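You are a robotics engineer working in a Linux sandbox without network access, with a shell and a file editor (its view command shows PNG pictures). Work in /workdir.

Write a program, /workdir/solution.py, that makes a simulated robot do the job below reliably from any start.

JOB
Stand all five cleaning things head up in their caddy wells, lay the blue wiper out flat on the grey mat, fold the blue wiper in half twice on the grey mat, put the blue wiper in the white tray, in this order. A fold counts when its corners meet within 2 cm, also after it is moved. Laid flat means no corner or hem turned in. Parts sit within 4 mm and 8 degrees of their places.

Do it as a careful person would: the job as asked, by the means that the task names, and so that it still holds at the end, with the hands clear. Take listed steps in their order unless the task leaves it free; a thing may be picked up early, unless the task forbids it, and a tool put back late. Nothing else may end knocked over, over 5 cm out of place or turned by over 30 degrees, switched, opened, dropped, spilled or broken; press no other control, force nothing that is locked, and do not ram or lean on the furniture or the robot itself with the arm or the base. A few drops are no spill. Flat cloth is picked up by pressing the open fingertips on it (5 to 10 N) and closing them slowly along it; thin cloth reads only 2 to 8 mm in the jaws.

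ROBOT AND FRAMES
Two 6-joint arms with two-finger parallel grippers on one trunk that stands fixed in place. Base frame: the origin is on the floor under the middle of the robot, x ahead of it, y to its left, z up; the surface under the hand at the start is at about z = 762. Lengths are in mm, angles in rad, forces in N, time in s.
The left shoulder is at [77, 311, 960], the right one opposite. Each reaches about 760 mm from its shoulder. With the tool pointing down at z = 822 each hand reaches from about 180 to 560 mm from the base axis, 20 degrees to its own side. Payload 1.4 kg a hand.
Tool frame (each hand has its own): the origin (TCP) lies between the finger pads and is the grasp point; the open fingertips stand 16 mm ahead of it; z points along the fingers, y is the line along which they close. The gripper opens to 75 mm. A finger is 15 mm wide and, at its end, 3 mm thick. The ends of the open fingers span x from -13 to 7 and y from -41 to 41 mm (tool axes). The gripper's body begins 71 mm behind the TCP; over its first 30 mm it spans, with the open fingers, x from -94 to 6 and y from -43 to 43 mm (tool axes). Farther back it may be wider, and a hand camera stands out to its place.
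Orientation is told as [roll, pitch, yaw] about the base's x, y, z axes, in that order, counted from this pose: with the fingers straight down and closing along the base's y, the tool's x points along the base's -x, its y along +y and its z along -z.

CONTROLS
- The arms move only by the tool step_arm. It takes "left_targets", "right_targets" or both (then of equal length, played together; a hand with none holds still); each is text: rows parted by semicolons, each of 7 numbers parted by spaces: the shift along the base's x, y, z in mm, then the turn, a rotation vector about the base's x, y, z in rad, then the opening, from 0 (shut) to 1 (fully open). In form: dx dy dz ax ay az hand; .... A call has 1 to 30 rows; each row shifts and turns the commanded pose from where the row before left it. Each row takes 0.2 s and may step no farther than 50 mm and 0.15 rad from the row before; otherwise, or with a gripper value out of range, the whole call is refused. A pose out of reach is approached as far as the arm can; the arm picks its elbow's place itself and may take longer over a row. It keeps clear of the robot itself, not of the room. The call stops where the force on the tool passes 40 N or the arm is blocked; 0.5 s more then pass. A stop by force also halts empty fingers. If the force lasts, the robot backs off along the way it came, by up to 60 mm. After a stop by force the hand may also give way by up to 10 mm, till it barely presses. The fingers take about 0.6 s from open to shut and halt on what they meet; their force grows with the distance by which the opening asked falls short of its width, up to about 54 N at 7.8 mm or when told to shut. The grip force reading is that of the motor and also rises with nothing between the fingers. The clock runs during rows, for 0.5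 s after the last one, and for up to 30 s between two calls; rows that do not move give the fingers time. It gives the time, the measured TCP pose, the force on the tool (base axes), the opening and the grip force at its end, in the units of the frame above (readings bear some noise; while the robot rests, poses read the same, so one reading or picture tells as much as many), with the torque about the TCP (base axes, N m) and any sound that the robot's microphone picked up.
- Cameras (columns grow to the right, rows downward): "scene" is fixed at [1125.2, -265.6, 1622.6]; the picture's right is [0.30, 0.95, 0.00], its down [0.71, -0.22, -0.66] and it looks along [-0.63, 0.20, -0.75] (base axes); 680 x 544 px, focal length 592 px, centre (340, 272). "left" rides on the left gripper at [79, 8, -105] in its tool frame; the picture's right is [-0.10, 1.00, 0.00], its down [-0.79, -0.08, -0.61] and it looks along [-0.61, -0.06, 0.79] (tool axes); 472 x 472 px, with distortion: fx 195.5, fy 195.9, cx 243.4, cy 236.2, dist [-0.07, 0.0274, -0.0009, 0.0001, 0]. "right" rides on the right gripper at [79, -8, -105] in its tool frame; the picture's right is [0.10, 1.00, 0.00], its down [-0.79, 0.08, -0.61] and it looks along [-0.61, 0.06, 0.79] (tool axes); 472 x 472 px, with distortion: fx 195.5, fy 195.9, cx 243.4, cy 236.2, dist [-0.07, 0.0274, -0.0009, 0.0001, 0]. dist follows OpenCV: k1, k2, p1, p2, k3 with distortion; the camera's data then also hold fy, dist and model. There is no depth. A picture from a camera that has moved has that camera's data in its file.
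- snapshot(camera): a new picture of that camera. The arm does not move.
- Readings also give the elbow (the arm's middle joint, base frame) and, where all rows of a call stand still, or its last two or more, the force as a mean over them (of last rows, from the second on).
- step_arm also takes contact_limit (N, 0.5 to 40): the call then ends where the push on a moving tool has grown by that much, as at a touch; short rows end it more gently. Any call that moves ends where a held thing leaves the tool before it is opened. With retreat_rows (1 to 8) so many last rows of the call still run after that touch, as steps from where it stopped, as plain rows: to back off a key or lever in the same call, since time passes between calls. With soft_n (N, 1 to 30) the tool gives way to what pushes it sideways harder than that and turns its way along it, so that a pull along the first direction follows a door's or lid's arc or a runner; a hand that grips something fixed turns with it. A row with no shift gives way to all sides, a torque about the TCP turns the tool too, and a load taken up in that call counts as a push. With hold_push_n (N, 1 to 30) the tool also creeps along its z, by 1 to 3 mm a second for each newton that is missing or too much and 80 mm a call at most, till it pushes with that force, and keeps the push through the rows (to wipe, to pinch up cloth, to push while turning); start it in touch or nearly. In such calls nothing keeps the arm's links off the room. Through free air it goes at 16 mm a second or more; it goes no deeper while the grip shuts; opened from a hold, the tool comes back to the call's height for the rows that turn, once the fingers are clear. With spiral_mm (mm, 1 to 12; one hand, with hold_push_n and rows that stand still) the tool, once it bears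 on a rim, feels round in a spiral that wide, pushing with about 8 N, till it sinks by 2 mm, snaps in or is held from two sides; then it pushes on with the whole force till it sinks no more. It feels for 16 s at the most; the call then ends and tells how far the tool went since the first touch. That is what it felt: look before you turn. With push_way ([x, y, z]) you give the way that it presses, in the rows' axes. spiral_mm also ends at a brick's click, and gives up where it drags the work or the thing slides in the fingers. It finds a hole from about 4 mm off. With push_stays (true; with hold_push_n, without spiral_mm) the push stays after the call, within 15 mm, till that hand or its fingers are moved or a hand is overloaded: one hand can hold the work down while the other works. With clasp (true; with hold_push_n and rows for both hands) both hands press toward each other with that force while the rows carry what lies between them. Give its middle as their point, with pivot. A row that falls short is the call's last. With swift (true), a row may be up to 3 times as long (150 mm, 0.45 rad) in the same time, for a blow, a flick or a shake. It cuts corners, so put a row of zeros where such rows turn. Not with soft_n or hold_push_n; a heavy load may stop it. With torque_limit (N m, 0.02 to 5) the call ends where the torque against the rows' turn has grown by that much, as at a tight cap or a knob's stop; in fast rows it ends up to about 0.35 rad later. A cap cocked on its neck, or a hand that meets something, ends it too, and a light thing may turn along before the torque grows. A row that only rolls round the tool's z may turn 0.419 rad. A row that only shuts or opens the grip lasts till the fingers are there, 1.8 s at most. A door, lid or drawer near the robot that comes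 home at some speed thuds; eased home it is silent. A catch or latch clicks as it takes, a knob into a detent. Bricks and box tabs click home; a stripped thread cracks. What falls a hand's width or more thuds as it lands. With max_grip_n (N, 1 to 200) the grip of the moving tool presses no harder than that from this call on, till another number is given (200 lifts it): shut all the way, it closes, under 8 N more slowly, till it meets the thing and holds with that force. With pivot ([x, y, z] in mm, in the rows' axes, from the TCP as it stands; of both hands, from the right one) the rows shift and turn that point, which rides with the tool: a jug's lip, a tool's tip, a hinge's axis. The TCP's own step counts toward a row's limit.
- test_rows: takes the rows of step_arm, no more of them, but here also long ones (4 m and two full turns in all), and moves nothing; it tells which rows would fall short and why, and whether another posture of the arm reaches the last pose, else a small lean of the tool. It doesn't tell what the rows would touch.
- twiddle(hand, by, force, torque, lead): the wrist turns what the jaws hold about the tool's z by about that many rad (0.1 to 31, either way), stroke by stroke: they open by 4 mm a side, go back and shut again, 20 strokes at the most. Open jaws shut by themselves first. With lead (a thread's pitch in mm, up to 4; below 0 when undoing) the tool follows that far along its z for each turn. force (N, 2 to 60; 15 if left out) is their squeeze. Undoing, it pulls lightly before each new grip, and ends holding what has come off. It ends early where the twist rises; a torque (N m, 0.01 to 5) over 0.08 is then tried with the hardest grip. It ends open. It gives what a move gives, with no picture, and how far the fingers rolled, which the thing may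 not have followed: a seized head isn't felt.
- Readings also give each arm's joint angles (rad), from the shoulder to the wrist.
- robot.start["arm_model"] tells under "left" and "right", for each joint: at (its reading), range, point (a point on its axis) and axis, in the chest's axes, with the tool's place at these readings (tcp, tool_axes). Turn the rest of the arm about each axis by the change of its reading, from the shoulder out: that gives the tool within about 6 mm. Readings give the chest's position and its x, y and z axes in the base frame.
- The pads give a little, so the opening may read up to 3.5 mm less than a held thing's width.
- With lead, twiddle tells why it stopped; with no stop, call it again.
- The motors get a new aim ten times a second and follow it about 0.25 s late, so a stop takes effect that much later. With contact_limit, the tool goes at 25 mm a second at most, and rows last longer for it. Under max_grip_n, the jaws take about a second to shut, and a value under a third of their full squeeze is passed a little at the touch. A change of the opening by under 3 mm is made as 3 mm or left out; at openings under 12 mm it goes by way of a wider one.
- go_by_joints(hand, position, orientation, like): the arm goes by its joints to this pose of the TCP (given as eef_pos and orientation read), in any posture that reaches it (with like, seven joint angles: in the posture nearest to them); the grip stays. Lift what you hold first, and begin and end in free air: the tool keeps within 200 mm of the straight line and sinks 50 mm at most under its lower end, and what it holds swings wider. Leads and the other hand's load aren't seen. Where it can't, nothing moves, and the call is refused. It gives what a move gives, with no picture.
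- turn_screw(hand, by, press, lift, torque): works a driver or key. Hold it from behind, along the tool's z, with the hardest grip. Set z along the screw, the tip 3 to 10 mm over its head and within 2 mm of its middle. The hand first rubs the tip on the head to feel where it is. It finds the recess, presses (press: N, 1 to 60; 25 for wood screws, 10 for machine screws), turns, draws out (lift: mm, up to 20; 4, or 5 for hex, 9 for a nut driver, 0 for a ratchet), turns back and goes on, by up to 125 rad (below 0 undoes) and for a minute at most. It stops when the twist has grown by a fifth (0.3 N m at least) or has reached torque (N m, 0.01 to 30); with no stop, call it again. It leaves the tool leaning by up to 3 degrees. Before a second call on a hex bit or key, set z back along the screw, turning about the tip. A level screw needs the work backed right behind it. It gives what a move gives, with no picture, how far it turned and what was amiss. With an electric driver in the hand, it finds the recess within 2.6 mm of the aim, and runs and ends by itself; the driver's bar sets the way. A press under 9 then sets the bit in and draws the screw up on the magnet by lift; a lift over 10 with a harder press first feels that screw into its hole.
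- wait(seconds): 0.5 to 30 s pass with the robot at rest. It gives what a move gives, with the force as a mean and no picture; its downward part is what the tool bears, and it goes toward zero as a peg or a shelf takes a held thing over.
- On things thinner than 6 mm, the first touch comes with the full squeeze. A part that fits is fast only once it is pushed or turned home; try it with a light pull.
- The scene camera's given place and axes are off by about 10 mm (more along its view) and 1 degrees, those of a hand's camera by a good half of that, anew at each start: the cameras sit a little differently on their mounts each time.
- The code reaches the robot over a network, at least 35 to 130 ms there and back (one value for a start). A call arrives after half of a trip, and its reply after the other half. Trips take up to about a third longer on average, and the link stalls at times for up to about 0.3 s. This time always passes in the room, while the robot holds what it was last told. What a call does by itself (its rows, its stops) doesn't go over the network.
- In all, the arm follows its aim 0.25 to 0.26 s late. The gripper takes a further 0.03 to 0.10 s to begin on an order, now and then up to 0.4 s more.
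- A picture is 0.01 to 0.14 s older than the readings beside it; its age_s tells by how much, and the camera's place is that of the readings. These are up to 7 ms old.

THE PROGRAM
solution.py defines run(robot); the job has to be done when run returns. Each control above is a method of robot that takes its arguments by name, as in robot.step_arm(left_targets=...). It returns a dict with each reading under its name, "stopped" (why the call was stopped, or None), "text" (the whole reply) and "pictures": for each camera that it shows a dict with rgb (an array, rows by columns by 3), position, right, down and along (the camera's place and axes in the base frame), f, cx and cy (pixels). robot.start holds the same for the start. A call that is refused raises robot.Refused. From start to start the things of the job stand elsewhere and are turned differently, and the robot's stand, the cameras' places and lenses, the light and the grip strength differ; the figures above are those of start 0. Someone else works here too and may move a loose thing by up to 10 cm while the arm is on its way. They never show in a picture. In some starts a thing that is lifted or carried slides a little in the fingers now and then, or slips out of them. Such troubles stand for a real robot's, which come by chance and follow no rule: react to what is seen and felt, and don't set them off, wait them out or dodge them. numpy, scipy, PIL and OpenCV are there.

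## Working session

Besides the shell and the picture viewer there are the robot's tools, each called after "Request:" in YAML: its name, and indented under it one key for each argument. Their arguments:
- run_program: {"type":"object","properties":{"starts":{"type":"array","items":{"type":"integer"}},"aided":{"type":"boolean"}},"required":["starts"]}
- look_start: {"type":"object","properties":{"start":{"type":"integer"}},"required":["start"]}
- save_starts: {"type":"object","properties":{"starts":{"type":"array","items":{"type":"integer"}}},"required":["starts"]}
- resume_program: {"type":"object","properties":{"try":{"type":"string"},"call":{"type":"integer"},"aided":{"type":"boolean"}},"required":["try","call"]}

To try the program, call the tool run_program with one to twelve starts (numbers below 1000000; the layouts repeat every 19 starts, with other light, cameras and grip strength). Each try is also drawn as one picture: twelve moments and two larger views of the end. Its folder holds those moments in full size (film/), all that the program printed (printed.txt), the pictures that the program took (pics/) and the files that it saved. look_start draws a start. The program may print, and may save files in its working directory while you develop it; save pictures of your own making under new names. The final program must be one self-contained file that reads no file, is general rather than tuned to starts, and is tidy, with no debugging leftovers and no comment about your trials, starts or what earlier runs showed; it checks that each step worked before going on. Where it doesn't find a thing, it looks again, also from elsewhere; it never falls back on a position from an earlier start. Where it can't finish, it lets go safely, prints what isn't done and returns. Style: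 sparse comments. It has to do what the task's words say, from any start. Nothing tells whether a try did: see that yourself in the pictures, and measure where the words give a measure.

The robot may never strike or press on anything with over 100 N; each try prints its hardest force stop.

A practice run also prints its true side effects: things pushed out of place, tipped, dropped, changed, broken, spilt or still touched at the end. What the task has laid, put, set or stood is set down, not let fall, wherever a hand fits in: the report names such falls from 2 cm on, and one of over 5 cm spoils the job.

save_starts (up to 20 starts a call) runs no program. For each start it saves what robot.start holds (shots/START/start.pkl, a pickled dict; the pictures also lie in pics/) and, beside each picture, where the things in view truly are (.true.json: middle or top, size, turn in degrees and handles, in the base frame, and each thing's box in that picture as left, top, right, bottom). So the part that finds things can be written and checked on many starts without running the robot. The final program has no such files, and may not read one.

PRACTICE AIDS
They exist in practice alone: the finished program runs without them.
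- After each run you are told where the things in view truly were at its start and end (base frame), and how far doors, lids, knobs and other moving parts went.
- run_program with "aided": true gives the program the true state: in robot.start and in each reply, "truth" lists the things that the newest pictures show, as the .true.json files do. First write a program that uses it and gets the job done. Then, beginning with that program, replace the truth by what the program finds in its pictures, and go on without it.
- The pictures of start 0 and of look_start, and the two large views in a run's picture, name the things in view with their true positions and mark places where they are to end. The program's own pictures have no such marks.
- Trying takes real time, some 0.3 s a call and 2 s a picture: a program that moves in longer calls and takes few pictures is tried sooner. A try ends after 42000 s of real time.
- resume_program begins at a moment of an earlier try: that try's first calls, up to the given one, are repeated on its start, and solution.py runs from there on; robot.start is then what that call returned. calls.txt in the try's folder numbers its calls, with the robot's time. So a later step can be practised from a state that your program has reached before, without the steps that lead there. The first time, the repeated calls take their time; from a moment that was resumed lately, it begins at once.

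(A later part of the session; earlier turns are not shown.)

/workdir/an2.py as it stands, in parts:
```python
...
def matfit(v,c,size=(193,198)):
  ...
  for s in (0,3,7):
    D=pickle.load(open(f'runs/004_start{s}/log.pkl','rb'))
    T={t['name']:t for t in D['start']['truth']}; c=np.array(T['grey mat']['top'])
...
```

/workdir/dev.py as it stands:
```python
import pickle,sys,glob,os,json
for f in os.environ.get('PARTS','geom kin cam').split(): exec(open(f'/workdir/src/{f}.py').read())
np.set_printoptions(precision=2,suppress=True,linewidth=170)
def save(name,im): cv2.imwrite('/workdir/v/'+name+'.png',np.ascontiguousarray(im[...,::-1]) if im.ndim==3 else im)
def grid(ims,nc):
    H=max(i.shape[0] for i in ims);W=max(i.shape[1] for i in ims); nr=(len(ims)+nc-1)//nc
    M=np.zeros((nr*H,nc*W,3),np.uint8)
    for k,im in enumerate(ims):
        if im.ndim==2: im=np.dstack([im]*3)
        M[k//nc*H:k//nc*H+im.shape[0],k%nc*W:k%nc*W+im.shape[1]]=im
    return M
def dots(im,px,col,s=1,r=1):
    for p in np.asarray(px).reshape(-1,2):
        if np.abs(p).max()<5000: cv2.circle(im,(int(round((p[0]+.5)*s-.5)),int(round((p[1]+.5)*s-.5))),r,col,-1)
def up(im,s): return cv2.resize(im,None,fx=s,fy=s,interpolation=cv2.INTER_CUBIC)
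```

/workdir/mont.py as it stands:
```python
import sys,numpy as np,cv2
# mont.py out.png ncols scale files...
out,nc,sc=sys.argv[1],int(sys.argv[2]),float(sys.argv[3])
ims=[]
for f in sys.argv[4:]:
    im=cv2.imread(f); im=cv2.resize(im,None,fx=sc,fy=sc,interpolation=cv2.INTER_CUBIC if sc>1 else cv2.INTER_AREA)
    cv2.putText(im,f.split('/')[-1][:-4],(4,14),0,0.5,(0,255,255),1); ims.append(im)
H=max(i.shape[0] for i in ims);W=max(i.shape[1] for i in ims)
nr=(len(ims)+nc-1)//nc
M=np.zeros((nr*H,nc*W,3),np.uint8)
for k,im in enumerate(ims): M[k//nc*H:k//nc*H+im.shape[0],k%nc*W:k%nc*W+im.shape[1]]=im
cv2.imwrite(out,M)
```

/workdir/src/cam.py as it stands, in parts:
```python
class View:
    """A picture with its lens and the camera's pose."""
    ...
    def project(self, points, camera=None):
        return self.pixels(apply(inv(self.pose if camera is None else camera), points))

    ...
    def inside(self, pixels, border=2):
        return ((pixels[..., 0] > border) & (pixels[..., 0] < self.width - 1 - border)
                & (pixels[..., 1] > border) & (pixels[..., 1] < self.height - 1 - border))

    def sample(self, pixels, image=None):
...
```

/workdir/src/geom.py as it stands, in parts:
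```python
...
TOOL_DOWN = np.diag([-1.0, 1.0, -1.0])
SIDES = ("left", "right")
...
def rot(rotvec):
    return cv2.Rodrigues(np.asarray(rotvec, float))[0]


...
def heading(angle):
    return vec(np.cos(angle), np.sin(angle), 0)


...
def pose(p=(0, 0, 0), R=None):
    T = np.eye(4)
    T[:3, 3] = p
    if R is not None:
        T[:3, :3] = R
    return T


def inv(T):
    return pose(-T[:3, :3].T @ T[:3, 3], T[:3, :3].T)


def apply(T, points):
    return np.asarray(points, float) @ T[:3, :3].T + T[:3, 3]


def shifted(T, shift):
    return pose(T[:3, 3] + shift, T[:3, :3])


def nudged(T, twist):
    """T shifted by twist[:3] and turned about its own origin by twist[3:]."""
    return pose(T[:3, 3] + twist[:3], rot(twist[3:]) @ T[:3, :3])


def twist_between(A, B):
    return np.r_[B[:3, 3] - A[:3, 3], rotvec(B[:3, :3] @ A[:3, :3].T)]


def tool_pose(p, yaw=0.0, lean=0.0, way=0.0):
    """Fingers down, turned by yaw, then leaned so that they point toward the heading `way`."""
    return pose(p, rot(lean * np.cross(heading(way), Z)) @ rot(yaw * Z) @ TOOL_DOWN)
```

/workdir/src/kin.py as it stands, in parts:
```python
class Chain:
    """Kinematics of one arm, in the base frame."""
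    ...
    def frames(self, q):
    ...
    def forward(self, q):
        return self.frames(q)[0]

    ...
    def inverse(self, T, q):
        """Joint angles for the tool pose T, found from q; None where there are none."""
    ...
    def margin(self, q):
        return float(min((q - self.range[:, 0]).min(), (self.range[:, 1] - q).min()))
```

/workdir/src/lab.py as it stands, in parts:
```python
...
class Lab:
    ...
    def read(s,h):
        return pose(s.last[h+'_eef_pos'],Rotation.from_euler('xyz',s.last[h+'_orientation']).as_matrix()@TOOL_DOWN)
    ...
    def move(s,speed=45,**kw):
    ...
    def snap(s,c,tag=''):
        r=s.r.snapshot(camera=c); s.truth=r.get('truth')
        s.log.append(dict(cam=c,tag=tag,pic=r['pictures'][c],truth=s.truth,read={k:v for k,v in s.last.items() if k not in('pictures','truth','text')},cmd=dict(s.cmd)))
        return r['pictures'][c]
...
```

```bash
cd /workdir; cat > an3.py <<'E'
exec(open('dev.py').read())
out=pickle.load(open('cal.pkl','rb'))
def rd(r,h): return pose(r[h+'_eef_pos'],Rotation.from_euler('xyz',r[h+'_orientation']).as_matrix()@TOOL_DOWN)
def grav(ch,q):
    T,P,A=ch.frames(q)
    # masses along the chain
    M=[(1,(P[1]+P[2])/2,1.2),(2,(P[2]+P[3])/2,0.9),(3,(P[3]+P[4])/2,.45),(4,(P[4]+P[5])/2,.4),(5,apply(T,(-45,0,-90)),.7)]
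    tau=np.zeros(6)
    for j in range(6):
        for k,c,m in M:
            if k>=j: tau[j]+=A[j]@np.cross(c-P[j],-Z*m*9.81)/1000
    return tau
for s in out:
  for h in SIDES:
    ch=Chain(out[s]['start'],h); rows=[r for r in out[s]['rows'] if r['cam']==h and r['n']>70 and r['rms']<0.25]
    Q=[np.array(r['read'][h+'_joint angles'])[Chain.JOINTS] for r in rows]
    fk=np.array([twist_between(ch.forward(q),rd(r['read'],h)) for q,r in zip(Q,rows)])
    tr=np.array([twist_between(r['cmd'][h],rd(r['read'],h)) for r in rows])
    mounts=[inv(rd(r['read'],h))@r['told'] for r in rows]; M=mounts[0]
    print('==',s,h,len(rows),'fk-read',fk.mean(0)[:3],fk.std(0)[:3],np.degrees(fk.std(0)[3:]),'track',tr.mean(0)[:3],tr.std(0)[:3],np.degrees(tr.std(0)[3:]))
    G=[grav(ch,q) for q in Q]
    for name,nx in (('off',12),('off+sag',18),('off+sag+play',24),('+base',30)):
        def pred(x,q,g,r):
            x=np.r_[x,np.zeros(30-len(x))]
            dq=x[:6]+x[12:18]*g+x[18:24]*np.tanh(g/0.1)
            B=pose(ch.base)@nudged(np.eye(4),x[24:30])@pose(-ch.base)
            return B@ch.forward(q+dq)@inv(ch.forward(q))@r['told']@nudged(np.eye(4),x[6:12])
        def f(x):
            return np.r_[np.concatenate([twist_between(pred(x,q,g,r),r['C'])*[1,1,1,300,300,300] for q,g,r in zip(Q,G,rows)]),x/np.array([.1]*6+[10]*3+[.02]*3+[.02]*6+[.02]*6+[5]*3+[.02]*3)[:nx]]
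        r=optimize.least_squares(f,np.zeros(nx),loss='soft_l1'); e=r.fun[:-nx].reshape(-1,6); x=r.x
        print(' ',name,'res mm',e[:,:3].std(0),'deg',np.degrees(e[:,3:].std(0)/300))
        if nx>=18: print('     off',np.degrees(x[:6]),'mount',x[6:9],np.degrees(x[9:12]),'sag',np.degrees(x[12:18]),np.degrees(x[18:24]),x[24:27],np.degrees(x[27:]))
E
python3 an3.py
```

```text
== 0 left 20 fk-read [ 0.2  -0.32 -0.1 ] [0.24 0.27 0.26] [0.05 0.07 0.04] track [-0.71 -0.32 -0.89] [1.07 1.07 1.5 ] [0.29 0.35 0.24]
  off res mm [1.08 1.45 0.9 ] deg [0.13 0.15 0.12]
  off+sag res mm [0.97 1.41 0.81] deg [0.08 0.09 0.12]
     off [ 0.08  0.57 -2.97  1.77  1.29  2.16] mount [-2.4   0.45  8.37] [-0.6   0.    0.04] sag [-0.   -0.    0.35  0.29  0.56 -0.03] [] [] []
  off+sag+play res mm [0.98 1.41 0.81] deg [0.07 0.09 0.12]
     off [ 0.08  0.55 -2.67  1.52  1.29  2.17] mount [-2.36  0.44  8.37] [-0.58  0.01  0.04] sag [ 0.   -0.    0.31  0.25  0.17 -0.02] [-0.    0.02 -0.1   0.28  0.13 -0.25] [] []
  +base res mm [0.87 0.75 0.55] deg [0.05 0.07 0.11]
     off [ 0.28 -1.11 -0.02  0.97  1.27  2.34] mount [-2.22  2.59  4.35] [-0.59  0.02  0.  ] sag [ 0.    0.05  0.07  0.38 -0.21 -0.03] [ 0.   -0.04 -0.    0.5   0.18 -0.34] [ 6.89 -2.38 -4.33] [ 0.15  0.11 -0.01]
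== 0 right 22 fk-read [ 0.08 -0.42  0.07] [0.2  0.24 0.3 ] [0.06 0.08 0.05] track [-1.1  -0.45  0.55] [0.92 0.96 1.45] [0.29 0.24 0.27]
  off res mm [2.09 4.36 3.13] deg [0.19 0.24 0.15]
  off+sag res mm [1.8  4.25 1.81] deg [0.26 0.31 0.15]
     off [ -1.42   4.6  -12.96   7.01  -0.76  -1.82] mount [ 5.12 -5.1   8.35] [-0.29  0.34 -0.03] sag [ 0.   -0.15  1.54 -0.71 -0.72 -0.02] [] [] []
  off+sag+play res mm [1.8  4.25 1.81] deg [0.26 0.31 0.15]
     off [ -1.42   4.46 -12.76   6.8   -0.76  -1.82] mount [ 5.12 -5.11  8.36] [-0.29  0.34 -0.03] sag [ 0.   -0.15  1.54 -0.72 -0.62 -0.02] [-0.    0.14 -0.21  0.22 -0.02 -0.21] [] []
  +base res mm [0.58 0.57 0.55] deg [0.05 0.06 0.12]
     off [-0.27 -0.23  0.34  4.48 -1.04 -0.64] mount [ 6.64 -3.09  1.99] [-0.19  0.26 -0.06] sag [-0.    0.06  0.07  0.53  0.28 -0.02] [-0.   -0.01  0.01  0.27  0.09 -0.22] [23.03 -0.73 -3.53] [-0.1  -0.68 -0.01]
== 3 left 20 fk-read [-0.1  -0.15  0.13] [0.2  0.25 0.32] [0.05 0.07 0.06] track [-1.22 -0.24  1.25] [1.56 1.52 2.31] [0.27 0.24 0.3 ]
  off res mm [1.53 1.05 0.76] deg [0.23 0.24 0.12]
  off+sag res mm [1.56 1.05 0.68] deg [0.23 0.21 0.12]
     off [ 1.2  -0.74 -2.69 -0.02  2.61 -1.92] mount [ 1.17  3.41 13.19] [0.22 0.26 0.41] sag [ 0.    0.06  0.57 -0.34  0.06  0.03] [] [] []
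  off+sag+play res mm [1.54 1.05 0.68] deg [0.22 0.21 0.12]
     off [ 1.2  -0.71 -2.28  0.2   2.56 -1.94] mount [ 1.11  3.44 13.2 ] [0.18 0.26 0.39] sag [-0.    0.06  0.51 -0.29 -1.32  0.02] [ 0.   -0.03 -0.09 -0.24  0.35  0.18] [] []
  +base res mm [1.1  0.82 0.56] deg [0.05 0.07 0.09]
     off [ 0.54 -0.42  0.21 -0.19  2.08 -2.49] mount [ 1.85  3.88 11.88] [0.27 0.25 0.33] sag [ 0.    0.05  0.07  0.26 -0.16 -0.02] [ 0.   -0.02  0.01  0.16  0.2  -0.18] [ 1.08 -4.81 -3.16] [ 0.02 -0.83 -0.02]
== 3 right 22 fk-read [-0.02 -0.24  0.2 ] [0.26 0.26 0.28] [0.05 0.06 0.06] track [-1.33 -1.27  0.66] [1.75 2.15 2.05] [0.27 0.32 0.27]
  off res mm [12.62 13.23  5.73] deg [0.18 1.89 0.16]
  off+sag res mm [12.62 13.24  5.64] deg [0.2  1.88 0.17]
     off [-0.39  2.41 -7.55  4.46  1.51  0.3 ] mount [ 3.31 -3.12  6.79] [-0.58 -0.28 -0.33] sag [ 0.   -0.04  0.87 -0.53 -0.37  0.02] [] [] []
  off+sag+play res mm [12.62 13.23  5.64] deg [0.2  1.89 0.16]
     off [-0.39  2.33 -7.19  4.31  1.52  0.31] mount [ 3.28 -3.13  6.8 ] [-0.57 -0.29 -0.34] sag [ 0.   -0.04  0.84 -0.51 -0.94  0.02] [ 0.    0.09 -0.18  0.13  0.15  0.2 ] [] []
  +base res mm [12.36 12.01  5.65] deg [0.04 1.89 0.13]
     off [ 0.07 -0.58  0.67  3.36  1.17  0.81] mount [ 3.65 -0.79  1.85] [-0.55 -0.28 -0.3 ] sag [-0.    0.07 -0.08  0.52 -0.05 -0.02] [-0.   -0.02  0.03  0.17  0.19 -0.18] [15.07  4.64 -7.59] [ 0.   -0.81  0.  ]
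== 7 left 22 fk-read [-0.01 -0.32  0.03] [0.29 0.26 0.25] [0.04 0.06 0.05] track [-0.56  0.6   1.02] [1.01 1.18 1.53] [0.25 0.3  0.21]
  off res mm [1.58 2.15 2.3 ] deg [0.19 0.09 0.08]
  off+sag res mm [1.49 2.09 1.7 ] deg [0.17 0.15 0.08]
     off [ 0.18  1.81 -7.7   3.51  1.58 -1.21] mount [ 3.9  -2.57 -2.59] [ 0.6  -0.46 -0.35] sag [-0.   -0.02  1.03 -0.26 -0.57  0.05] [] [] []
  off+sag+play res mm [1.49 2.09 1.7 ] deg [0.17 0.15 0.08]
     off [ 0.18  1.74 -7.57  3.42  1.58 -1.21] mount [ 3.91 -2.55 -2.6 ] [ 0.61 -0.46 -0.35] sag [-0.   -0.02  1.04 -0.27 -0.53  0.04] [ 0.    0.07 -0.19  0.09 -0.01  0.47] [] []
  +base res mm [0.88 0.91 0.49] deg [0.08 0.06 0.08]
     off [ 0.32 -0.07 -0.89  2.5   1.13 -1.04] mount [ 4.39 -1.15 -7.19] [ 0.68 -0.5  -0.45] sag [ 0.    0.03  0.28  0.22 -0.12  0.  ] [ 0.   -0.   -0.04  0.11  0.12  0.04] [12.32 -1.85 -3.41] [ 0.28 -0.8  -0.01]
== 7 right 22 fk-read [-0.11 -0.17  0.09] [0.23 0.26 0.3 ] [0.06 0.07 0.05] track [ 0.11 -1.17 -0.35] [1.13 1.7  1.91] [0.31 0.31 0.28]
  off res mm [1.31 2.13 1.21] deg [0.13 0.14 0.14]
  off+sag res mm [1.18 2.14 0.88] deg [0.14 0.13 0.14]
     off [-0.98  1.35 -6.78  3.64 -1.05  0.67] mount [-0.12 -2.29 14.88] [-0.61 -0.06 -0.06] sag [ 0.    0.    0.9  -0.55 -0.01  0.04] [] [] []
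  off+sag+play res mm [1.18 2.14 0.87] deg [0.14 0.12 0.14]
     off [-0.98  1.29 -6.61  4.02 -1.04  0.67] mount [-0.11 -2.3  14.9 ] [-0.61 -0.06 -0.06] sag [ 0.    0.    0.9  -0.49 -0.18  0.03] [-0.    0.05 -0.18 -0.42  0.05  0.33] [] []
  +base res mm [0.59 0.78 0.4 ] deg [0.05 0.05 0.12]
     off [-0.34 -0.25 -1.14  3.08 -1.32  1.32] mount [ 0.31 -0.12 11.09] [-0.56 -0.04 -0.  ] sag [-0.    0.06  0.12  0.35  0.02  0.01] [-0.   -0.01 -0.04  0.18  0.17  0.1 ] [ 9.96 -0.39 -8.  ] [-0.13 -0.6  -0.01]
```

```bash
cd /workdir
cat > exp_close.py <<'E'
def run(robot):
    L=Lab(robot)
    T={t['name']:t for t in robot.start['truth']}
    h='left'
    L.snap('scene')
    L.move(right=tool_pose((230,-420,1000)))
    for name,yaws,dist in (('cleaning caddy',(0,1.0),110),('alcohol dispenser',(-1.3,0),110),('swab tube',(0,-1.0),110),('cleaning gel bottle',(-1.2,0),110),('flux pen',(0,-1.3),110),('board brush',(0,-1.3),110)):
        c=np.array(T[name]['centre'])
        for yaw in yaws:
          for lean in (0,0.55):
            p=c-heading(yaw)*(-25 if not lean else 15); p[2]=890
            G=tool_pose(p,yaw,lean,yaw)
            q=L.ch[h].inverse(G,L.q(h))
            if q is None or L.ch[h].margin(q)<0.05: print('no',name,yaw,lean); continue
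            L.move(left=shifted(L.cmd[h],Z*(930-L.cmd[h][2,3])))
            L.move(left=shifted(G,Z*40)); L.move(left=G,hold=2)
            L.snap(h,name)
    L.save()
E
cat src/geom.py src/kin.py src/lab.py exp_close.py > solution.py
```

```text
(no output)
```

Request:
run_program:
  starts: [0,5]
  aided: true

```text
start 0: the program ran to its end; ended at 90 s after 90 calls; force stops 0; side effects: none; picture: runs/005_start0/film.png
truly, at the start (base frame, mm): cleaning caddy middle [390.0, 441.0, 778.0], turned -166.0 degrees; alcohol dispenser middle [415.0, 206.0, 806.0], turned 11.0 degrees; swab tube middle [405.0, 326.0, 803.0], turned 45.0 degrees; flux pen middle [266.0, 281.0, 767.0], turned 1.0 degrees; board brush middle [335.0, 279.0, 776.0], turned 3.0 degrees; cleaning gel bottle middle [536.0, 252.0, 804.0], turned 68.0 degrees; blue wiper middle [356.0, -339.0, 783.0], its own corners [[290.0, -286.0, 769.0], [348.0, -405.0, 761.0], [368.0, -409.0, 761.0], [383.0, -223.0, 763.0]], 27% lying open; grey mat top [455.0, -50.0, 762.0], turned -90.0 degrees; wiper tray top [600.0, -375.0, 764.0], turned -90.0 degrees; white tray middle [600.0, -375.0, 772.0], turned -90.0 degrees
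truly, at the end (base frame, mm): cleaning caddy middle [390.0, 441.0, 778.0], turned -166.0 degrees; alcohol dispenser middle [415.0, 206.0, 806.0], turned 11.0 degrees; swab tube middle [405.0, 326.0, 803.0], turned 45.0 degrees; flux pen middle [266.0, 281.0, 767.0], turned 1.0 degrees; board brush middle [335.0, 279.0, 776.0], turned 3.0 degrees; cleaning gel bottle middle [536.0, 252.0, 804.0], turned 68.0 degrees; blue wiper middle [356.0, -339.0, 783.0], its own corners [[290.0, -286.0, 769.0], [348.0, -405.0, 761.0], [368.0, -409.0, 761.0], [383.0, -223.0, 763.0]], 27% lying open; grey mat top [455.0, -50.0, 762.0], turned -90.0 degrees; wiper tray top [600.0, -375.0, 764.0], turned -90.0 degrees; white tray middle [600.0, -375.0, 772.0], turned -90.0 degrees
no cleaning gel bottle -1.2 0
no cleaning gel bottle 0 0
STOP None ["row 4 (row 4: the arm would meet the robot's body; short by 7.0 mm and 0.087 rad)"]
STOP None ["row 1 (row 1: the arm would meet the robot's body; short by 41.0 mm and 0.087 rad)"]

start 5: the program ran to its end; ended at 84 s after 82 calls; force stops 0; side effects: none; picture: runs/005_start5/film.png
truly, at the start (base frame, mm): cleaning caddy middle [617.0, 363.0, 778.0], turned 118.0 degrees; alcohol dispenser middle [532.0, 200.0, 808.0], turned 84.0 degrees; swab tube middle [348.0, 455.0, 803.0], turned -98.0 degrees; flux pen middle [433.0, 408.0, 767.0], turned 12.0 degrees; board brush middle [386.0, 326.0, 776.0], turned 0.0 degrees; cleaning gel bottle middle [488.0, 325.0, 804.0], turned 19.0 degrees; blue wiper middle [406.0, -305.0, 781.0], its own corners [[349.0, -243.0, 763.0], [373.0, -376.0, 776.0], [420.0, -378.0, 782.0], [451.0, -212.0, 761.0]], 26% lying open; grey mat top [505.0, 0.0, 762.0],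 turned -90.0 degrees; wiper tray top [650.0, -325.0, 764.0], turned -90.0 degrees
truly, at the end (base frame, mm): cleaning caddy middle [617.0, 363.0, 778.0], turned 118.0 degrees; alcohol dispenser middle [532.0, 200.0, 808.0], turned 84.0 degrees; swab tube middle [348.0, 455.0, 803.0], turned -98.0 degrees; flux pen middle [433.0, 408.0, 767.0], turned 12.0 degrees; board brush middle [386.0, 326.0, 776.0], turned 0.0 degrees; cleaning gel bottle middle [488.0, 325.0, 804.0], turned 19.0 degrees; blue wiper middle [406.0, -305.0, 781.0], its own corners [[349.0, -243.0, 763.0], [373.0, -376.0, 776.0], [420.0, -378.0, 782.0], [451.0, -212.0, 761.0]], 26% lying open; grey mat top [505.0, 0.0, 762.0], turned -90.0 degrees; wiper tray top [650.0, -325.0, 764.0], turned -90.0 degrees
no cleaning caddy 0 0
no cleaning caddy 1.0 0
no alcohol dispenser -1.3 0
no alcohol dispenser 0 0
STOP None ['row 10 (row 10: joint 4 at its end (1 is at the shoulder); short by 4.0 mm and 0.105 rad)']
STOP None ['row 1 (row 1: joint 4 at its end (1 is at the shoulder); short by 27.0 mm and 0.0 rad)']
```

```bash
cd /workdir; cat runs/005*/printed.txt; python3 mont.py v/a.png 4 1 $(ls runs/005_start0/pics/*left.png | sed -n '2,40p' | awk 'NR<=16')
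```

```text
no cleaning gel bottle -1.2 0
no cleaning gel bottle 0 0
STOP None ["row 4 (row 4: the arm would meet the robot's body; short by 7.0 mm and 0.087 rad)"]
STOP None ["row 1 (row 1: the arm would meet the robot's body; short by 41.0 mm and 0.087 rad)"]
no cleaning caddy 0 0
no cleaning caddy 1.0 0
no alcohol dispenser -1.3 0
no alcohol dispenser 0 0
STOP None ['row 10 (row 10: joint 4 at its end (1 is at the shoulder); short by 4.0 mm and 0.105 rad)']
STOP None ['row 1 (row 1: joint 4 at its end (1 is at the shoulder); short by 27.0 mm and 0.0 rad)']
```

View /workdir/v/a.png

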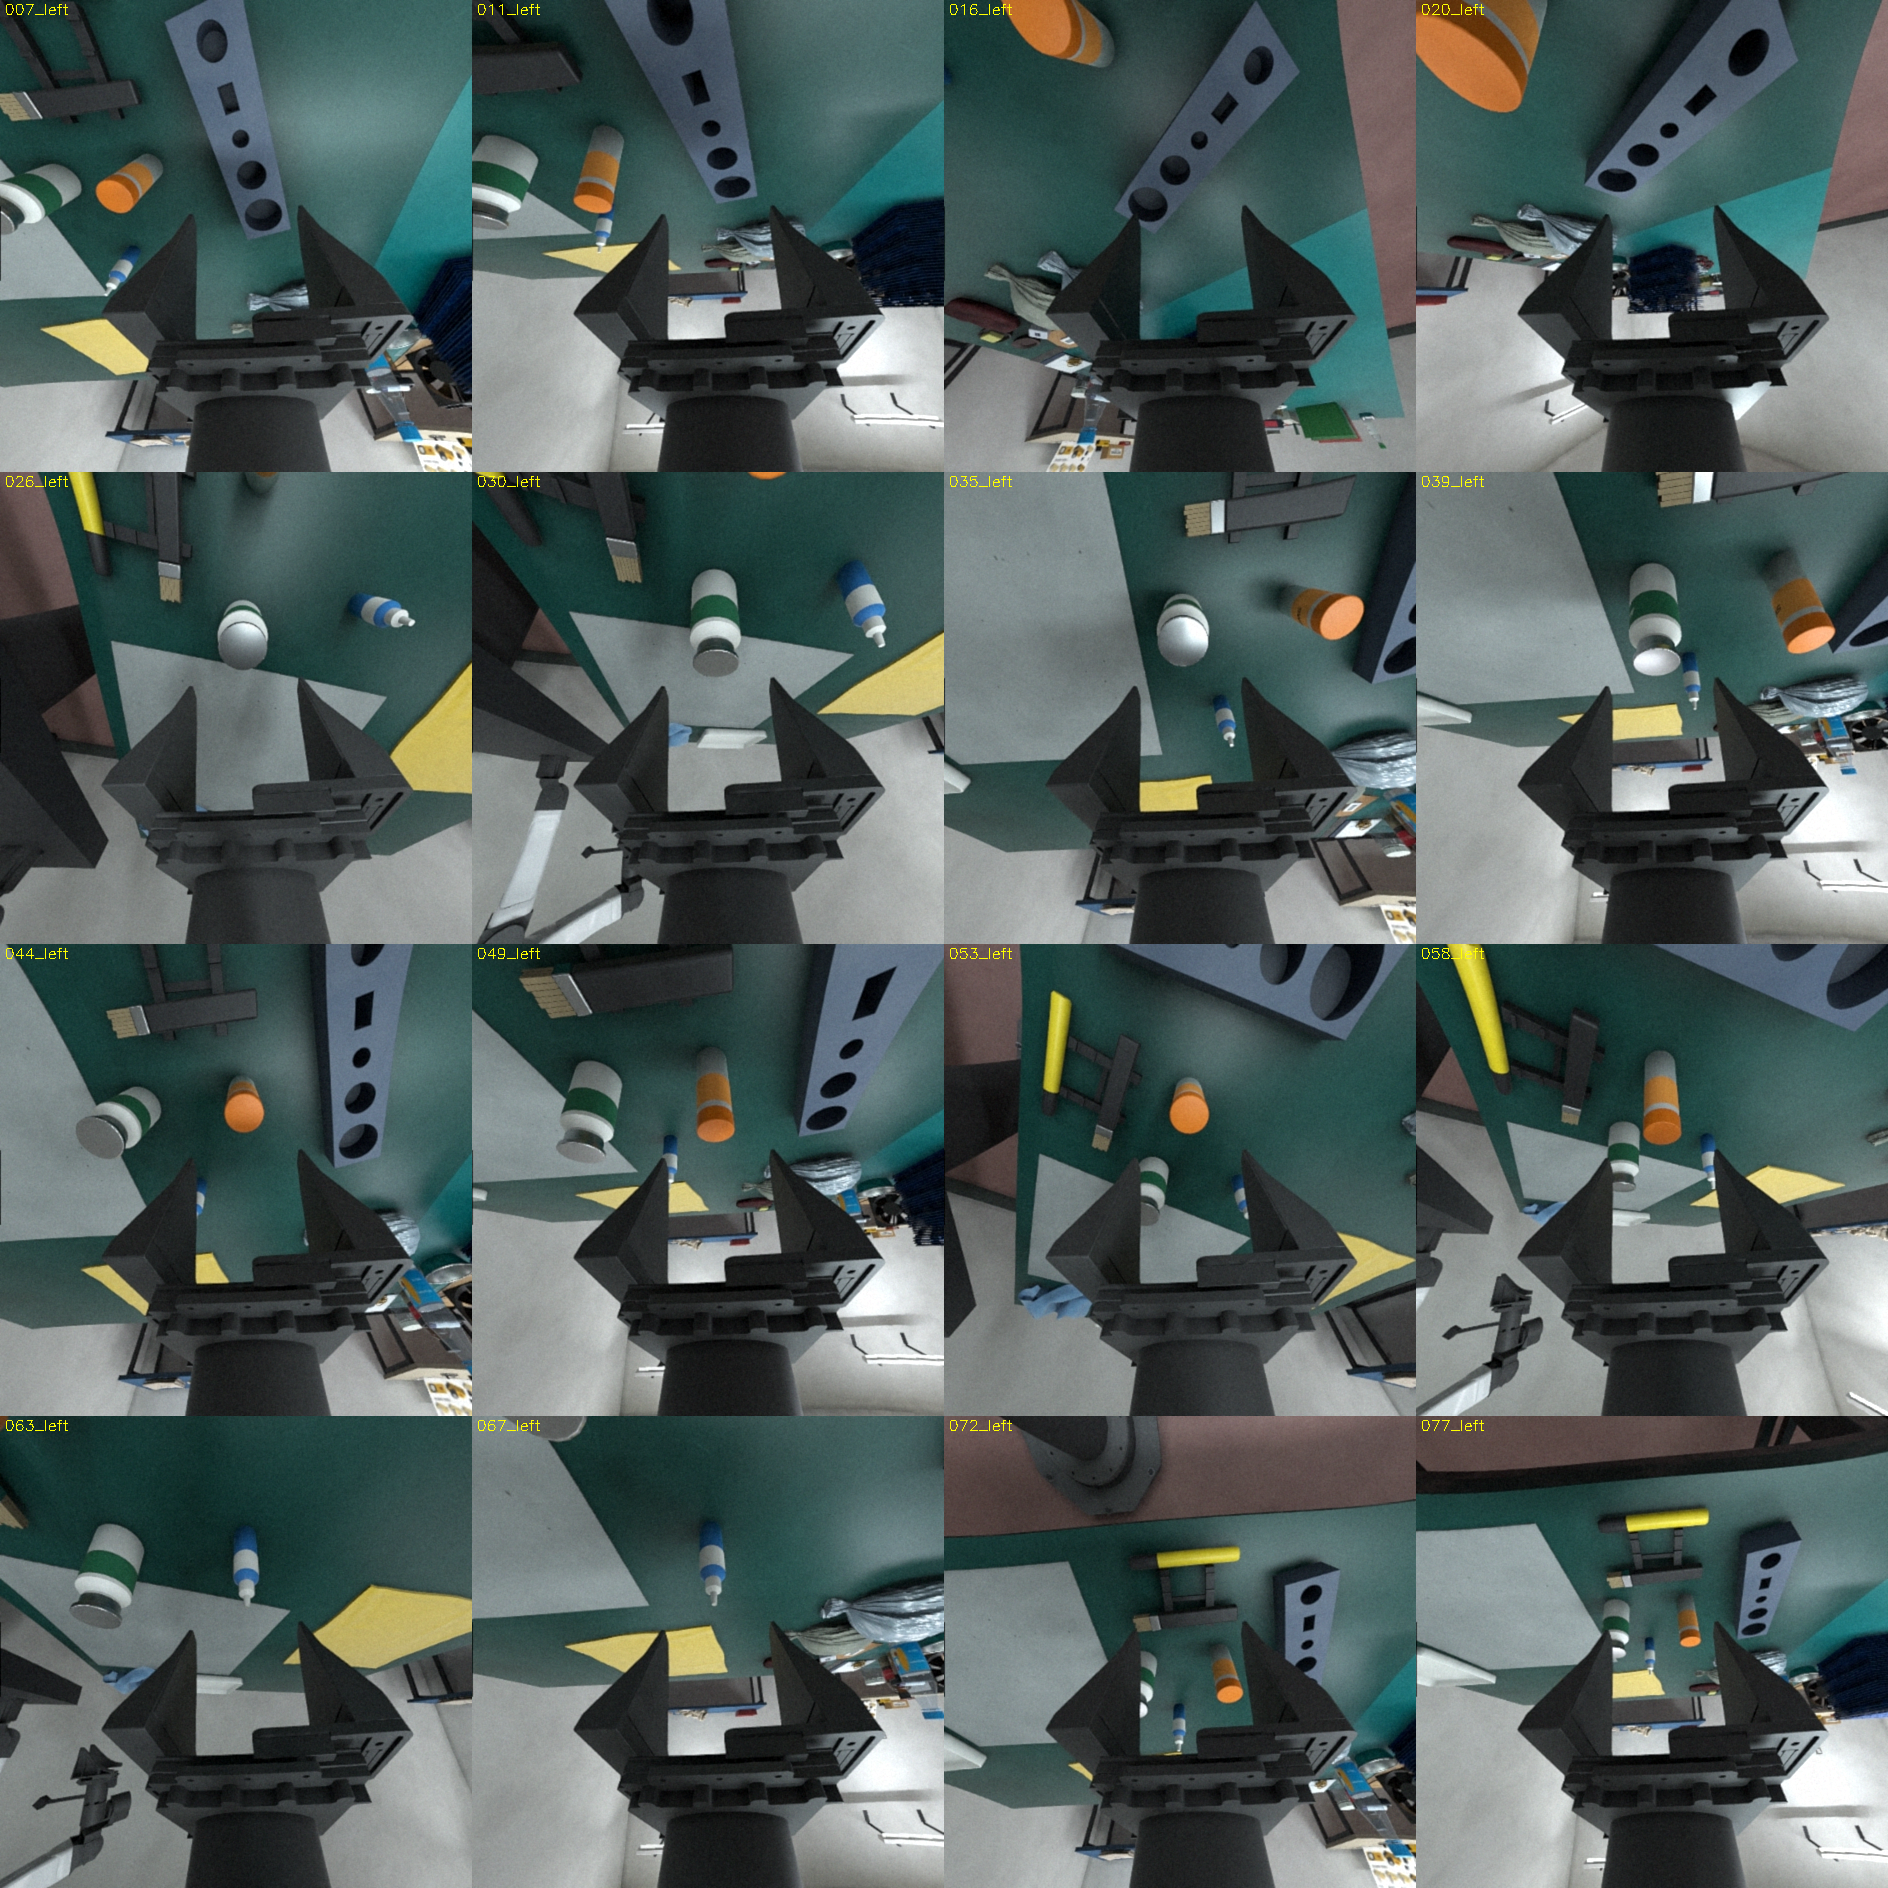

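```bash
cd /workdir; cat > an4.py <<'E'
exec(open('dev.py').read())
exec(open('an2.py').read().split("if __name__")[0].split('\n',1)[1])
import collections
S=collections.defaultdict(list)
for s in range(19):
    d=pickle.load(open(f'shots/{s}/start.pkl','rb')); T={}
    for c in ('scene','left','right'):
        for t in json.load(open(f'shots/{s}/pics/000_{c}.true.json'))['things']: T.setdefault(t['name'],t)
    c=np.array(T['grey mat']['top']); line=''
    for cam in ('scene','right','left'):
        v=View(d['pictures'][cam]); C,n,rms,sd,obs=matfit(v,c); v.pose=C
        g=np.stack(np.meshgrid(np.linspace(-170,170,12),np.linspace(-170,170,12),[0]),-1).reshape(-1,3)+c
        px=v.project(g); col=v.sample(px[v.inside(px)]); col=col[col.min(1)>60]
        if len(col)==0: continue
        m=np.median(col,0); line+=f' {cam} n={n} {m.round()} lg {np.log(m[0]/m[1]):.2f} {np.log(m[2]/m[1]):.2f}'
        if cam=='scene':
            tw=twist_between(v.told,C); line+=f' d={tw[:3].round()} {np.degrees(tw[3:]).round(1)}'
    print(s,line)
D=pickle.load(open('runs/004_start3/log.pkl','rb')); out=pickle.load(open('cal.pkl','rb'))
c=np.array([405,50,762.])
for e,r in list(zip(D['log'],out[3]['rows']))[::3]:
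    v=View(e['pic']); v.pose=r['C']
    g=np.stack(np.meshgrid(np.linspace(-170,170,12),np.linspace(-170,170,12),[0]),-1).reshape(-1,3)+c
    px=v.project(g); col=v.sample(px[v.inside(px)]); col=col[col.min(1)>60];m=np.median(col,0); print(e['cam'],m.round(),np.log(m/m[1])[::2],end=' | ')
E
python3 an4.py
```

```text
0  scene n=153 [135. 138. 135.] lg -0.02 -0.02 d=[-6.  1.  4.] [ 0.5  0.2 -0.3] right n=117 [129. 139. 139.] lg -0.08 0.00 left n=68 [130. 141. 143.] lg -0.09 0.01
1  scene n=110 [117. 131. 143.] lg -0.11 0.08 d=[ -1.   8. -26.] [1.2 0.8 0.7] right n=133 [141. 153. 160.] lg -0.08 0.04 left n=49 [119. 131. 137.] lg -0.10 0.05
2  scene n=149 [130. 141. 143.] lg -0.08 0.02 d=[-12.  -3. -12.] [ 0.  -1.  -0.6] right n=127 [126. 136. 135.] lg -0.08 -0.01 left n=129 [118. 135. 139.] lg -0.13 0.03
3  scene n=159 [142. 145. 144.] lg -0.02 -0.01 d=[-15.  -1. -18.] [ 0.2 -0.5  0.6] right n=140 [138. 143. 141.] lg -0.04 -0.01 left n=62 [126. 136. 139.] lg -0.08 0.02
4  scene n=156 [158. 169. 174.] lg -0.06 0.03 d=[-4.  6.  5.] [ 0.5 -0.3 -0.8] right n=130 [143. 152. 156.] lg -0.06 0.02 left n=63 [141. 147. 151.] lg -0.05 0.02
5  scene n=154 [123. 130. 124.] lg -0.05 -0.04 d=[ 0. -4.  4.] [-0.3 -1.2 -0.3] right n=86 [134. 141. 132.] lg -0.05 -0.07 left n=98 [139. 142. 132.] lg -0.03 -0.08
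6  scene n=152 [163. 166. 154.] lg -0.02 -0.07 d=[ -9. -10.  -5.] [-0.5 -0.1  0.1] right n=130 [148. 148. 136.] lg -0.00 -0.08 left n=80 [147. 165. 163.] lg -0.11 -0.01
7  scene n=159 [141. 157. 160.] lg -0.11 0.02 d=[-18.   8.  -6.] [ 0.3 -0.8 -0.6] right n=126 [153. 172. 175.] lg -0.12 0.02 left n=80 [129. 141. 141.] lg -0.08 0.00
8  scene n=160 [139. 142. 137.] lg -0.02 -0.03 d=[ -8.  -0. -22.] [-0.7 -0.6  0.5] right n=134 [119. 132. 138.] lg -0.11 0.04 left n=82 [122. 133. 141.] lg -0.09 0.05
9  scene n=156 [129. 137. 133.] lg -0.06 -0.03 d=[  3. -16.  -6.] [-0.1 -0.6  0.3] right n=133 [135. 143. 146.] lg -0.06 0.02 left n=97 [160. 167. 166.] lg -0.04 -0.01
10  scene n=154 [162. 167. 167.] lg -0.03 -0.00 d=[-11.   4. -14.] [ 0.2 -0.5  0.2] right n=127 [150. 154. 150.] lg -0.03 -0.03 left n=81 [138. 146. 145.] lg -0.05 -0.00
11  scene n=160 [132. 138. 135.] lg -0.04 -0.02 d=[4. 0. 0.] [0.7 0.1 0.1] right n=134 [153. 168. 168.] lg -0.09 0.00 left n=140 [163. 173. 169.] lg -0.06 -0.03
12  scene n=158 [140. 145. 138.] lg -0.03 -0.05 d=[-13.  -2.   3.] [0.6 0.2 0.2] right n=136 [151. 156. 146.] lg -0.03 -0.06 left n=72 [126. 135. 131.] lg -0.06 -0.03
13  scene n=155 [149. 161. 166.] lg -0.08 0.03 d=[-3.  3. -2.] [ 0.3  0.3 -0.2] right n=129 [132. 143. 146.] lg -0.08 0.02 left n=60 [138. 153. 157.] lg -0.10 0.03
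14  scene n=160 [123. 134. 133.] lg -0.09 -0.01 d=[ -6. -14.  -5.] [ 0.4 -0.6  0.5] right n=126 [122. 127. 128.] lg -0.04 0.00 left n=91 [152. 166. 169.] lg -0.09 0.02
15  scene n=156 [142. 156. 158.] lg -0.10 0.01 d=[-3. -5. -5.] [0.3 0.8 0.3] right n=124 [125. 137. 135.] lg -0.09 -0.01 left n=67 [122. 132. 131.] lg -0.07 -0.00
16  scene n=160 [133. 146. 147.] lg -0.09 0.01 d=[-1.  7. -5.] [-0.2 -0.2  0.4] right n=110 [118. 128. 125.] lg -0.08 -0.02 left n=72 [125. 135. 132.] lg -0.08 -0.02
17  scene n=156 [130. 140. 142.] lg -0.08 0.01 d=[-16.   3.   1.] [ 0.1 -0.6 -0.3] right n=134 [115. 126. 129.] lg -0.09 0.03 left n=68 [136. 142. 140.] lg -0.05 -0.02
18  scene n=145 [163. 179. 179.] lg -0.09 0.00 d=[-10.   1. -11.] [-1.1 -0.5  0.5] right n=118 [151. 166. 168.] lg -0.10 0.01 left n=62 [149. 158. 158.] lg -0.05 0.00
scene [142. 144. 144.] [-0.02 -0.  ] | right [141. 146. 145.] [-0.03 -0.01] | right [137. 142. 140.] [-0.03 -0.01] | right [143. 148. 147.] [-0.04 -0.01] | right [145. 150. 148.] [-0.04 -0.01] | right [127. 131. 130.] [-0.04 -0.01] | right [149. 154. 152.] [-0.04 -0.01] | right [144. 149. 147.] [-0.04 -0.01] | left [126. 136. 139.] [-0.08  0.02] | left [117. 127. 129.] [-0.08  0.02] | left [111. 120. 123.] [-0.08  0.02] | left [135. 146. 150.] [-0.08  0.03] | left [124. 133. 137.] [-0.08  0.02] | left [121. 130. 133.] [-0.07  0.02] | left [136. 147. 150.] [-0.08  0.02] | scene [142. 144. 144.] [-0.01 -0.  ] | 
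```

```bash
cd /workdir; cat > an5.py <<'E'
exec(open('dev.py').read())
exec(open('an2.py').read().split("if __name__")[0].split('\n',1)[1])
out=pickle.load(open('cal.pkl','rb'))
# caddy ortho from the close-ups: first fit pose using the top rectangle
def ortho(v,T,xs,ys,z):
    g=np.stack(np.meshgrid(xs,ys,[z]),-1)[:,:,0]
    return v.sample(v.project(apply(T,g)),v.rgb)
ims=[]
for s in (0,3,7):
    D=pickle.load(open(f'runs/004_start{s}/log.pkl','rb')); T={t['name']:t for t in D['start']['truth']}
    t=T['cleaning caddy']; P=pose(t['centre'],rot(np.radians(t['yaw'])*Z))
    acc=[]
    for e,r in zip(D['log'],out[s]['rows']):
        v=View(e['pic']); v.pose=r['C']
        px=v.project(apply(P,[[-106,0,18],[106,0,18]]))
        if v.inside(px,20).all() and (e['cam']=='scene' or (px[:,1].max()<300 and r['n']>75)): acc.append(ortho(v,P,np.arange(-120,120,.2),np.arange(-40,40,.2),18))
    print(len(acc)); im=np.median(acc,0).astype(np.uint8)
    for x in range(-100,101,20): cv2.line(im,(int((x+120)*5),0),(int((x+120)*5),40),(255,255,0),1); cv2.putText(im,str(x),(int((x+120)*5),30),0,.5,(255,255,0))
    ims.append(im)
save('a',grid(ims,1))
E
python3 an5.py; python3 - <<'E'
import cv2,numpy as np
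def c(f,x0,y0,x1,y1,s): return cv2.resize(cv2.imread('/workdir/runs/005_start0/pics/'+f+'_left.png')[y0:y1,x0:x1],None,fx=s,fy=s,interpolation=cv2.INTER_CUBIC)
cv2.imwrite('/workdir/v/b.png',np.vstack([c('030',100,40,440,220,4),c('049',30,0,370,220,4)]))
E
```

```text
6
8
18
```

View /workdir/v/a.png

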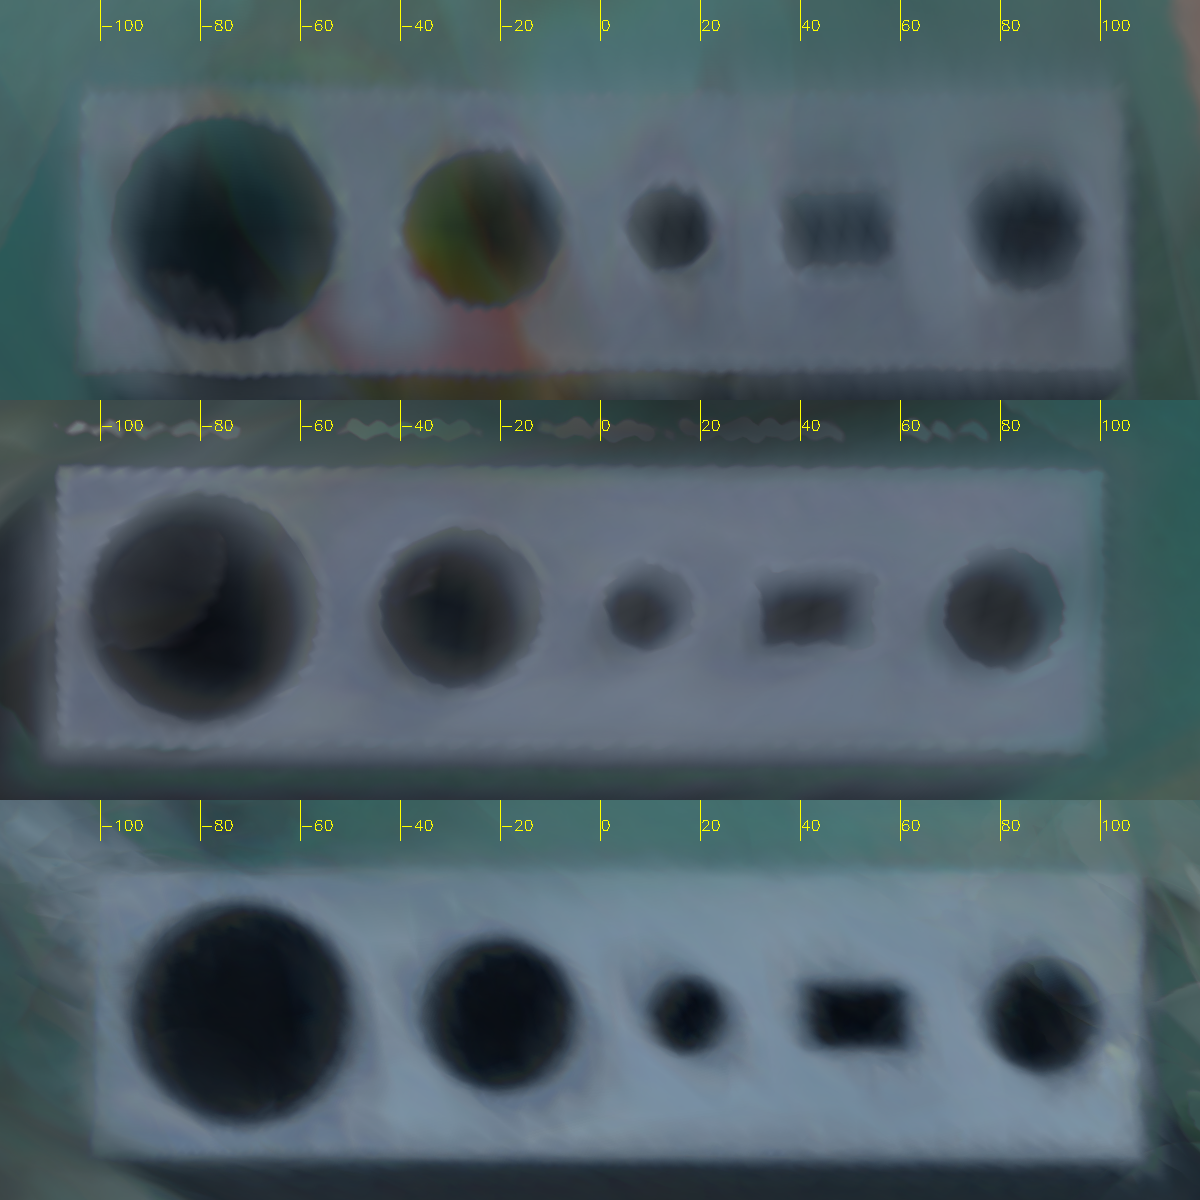

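View /workdir/v/b.png

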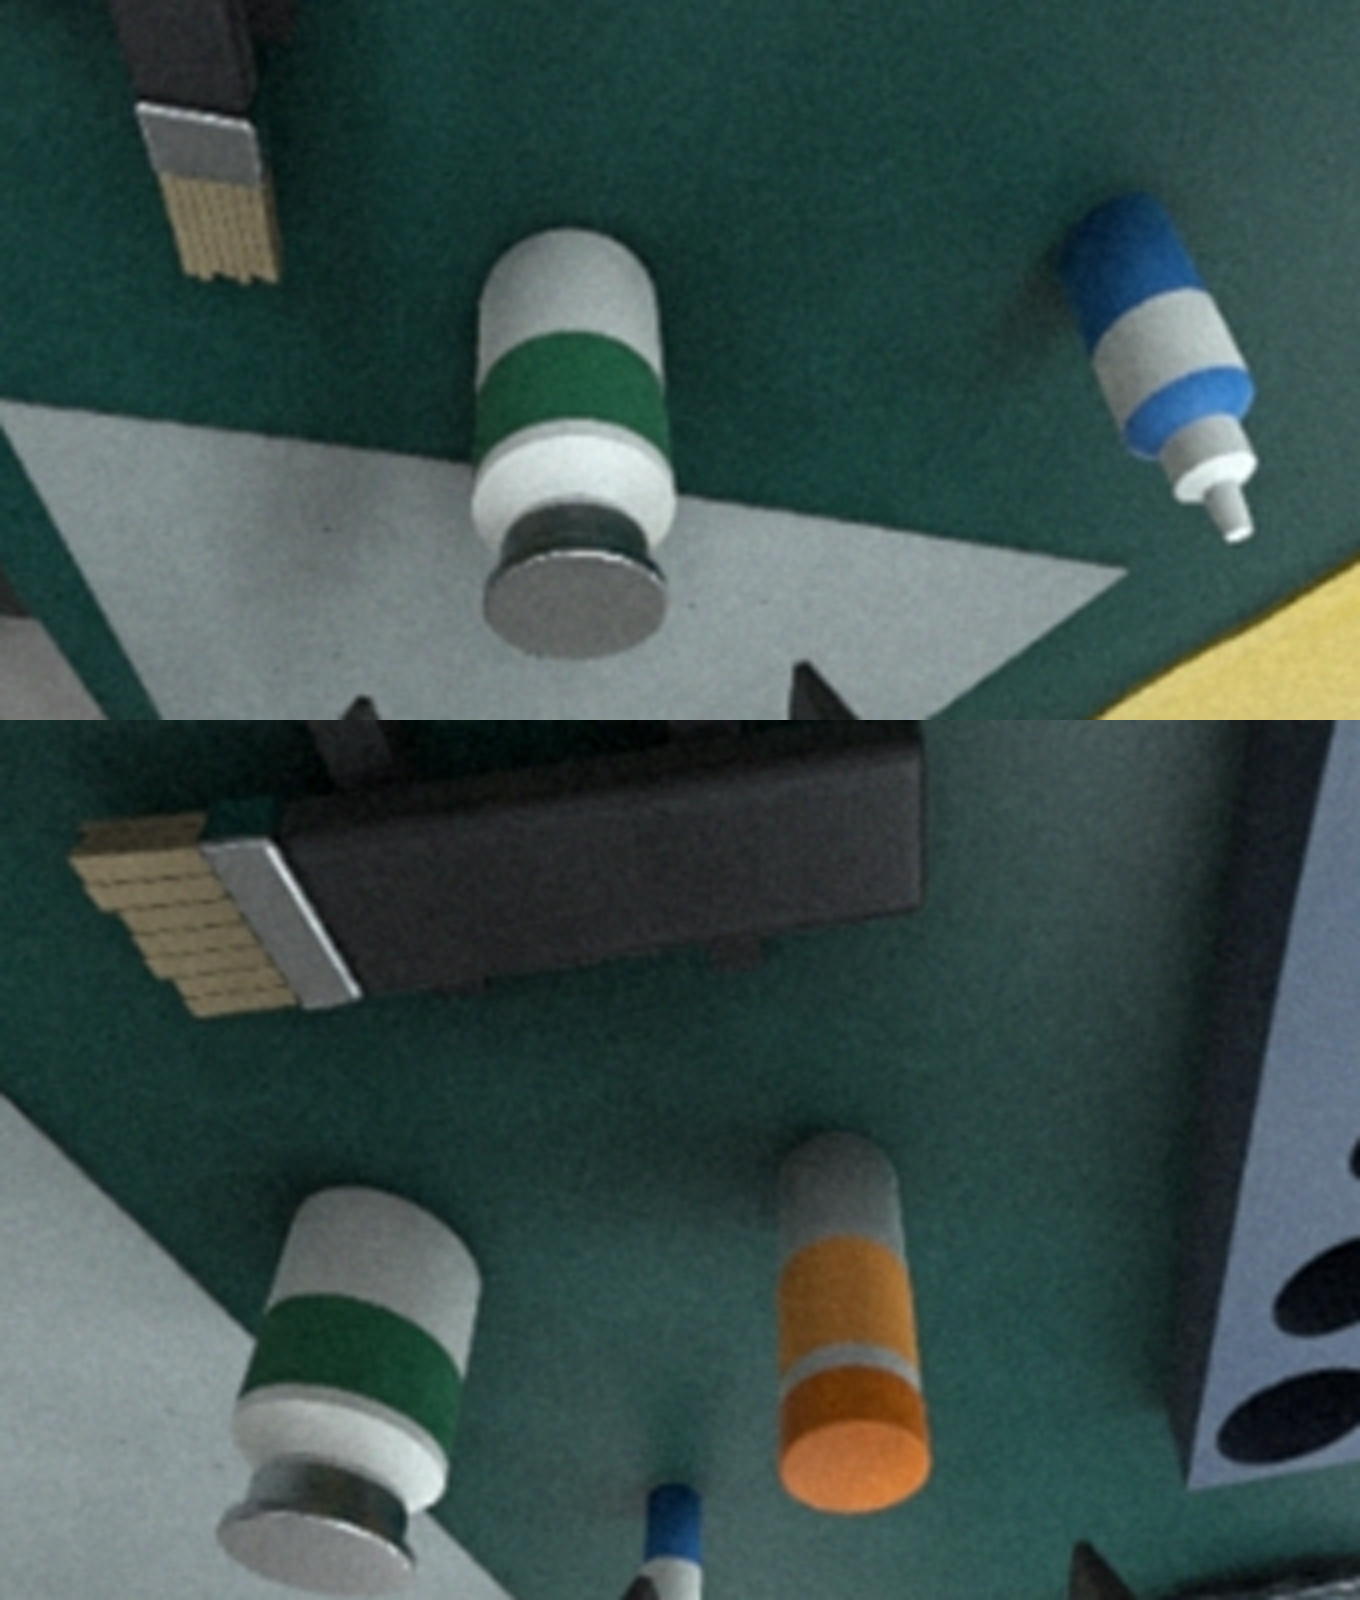

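```bash
cd /workdir; cat > an6.py <<'E'
exec(open('dev.py').read())
D=pickle.load(open('runs/004_start0/log.pkl','rb'))
ims=[up(np.clip(D['log'][k]['pic']['rgb'][195:335,130:350]*1.7,0,255).astype(np.uint8),4.5) for k in (9,10,23,24)]
save('a',grid(ims,2))
E
python3 an6.py
```

```text
(no output)
```

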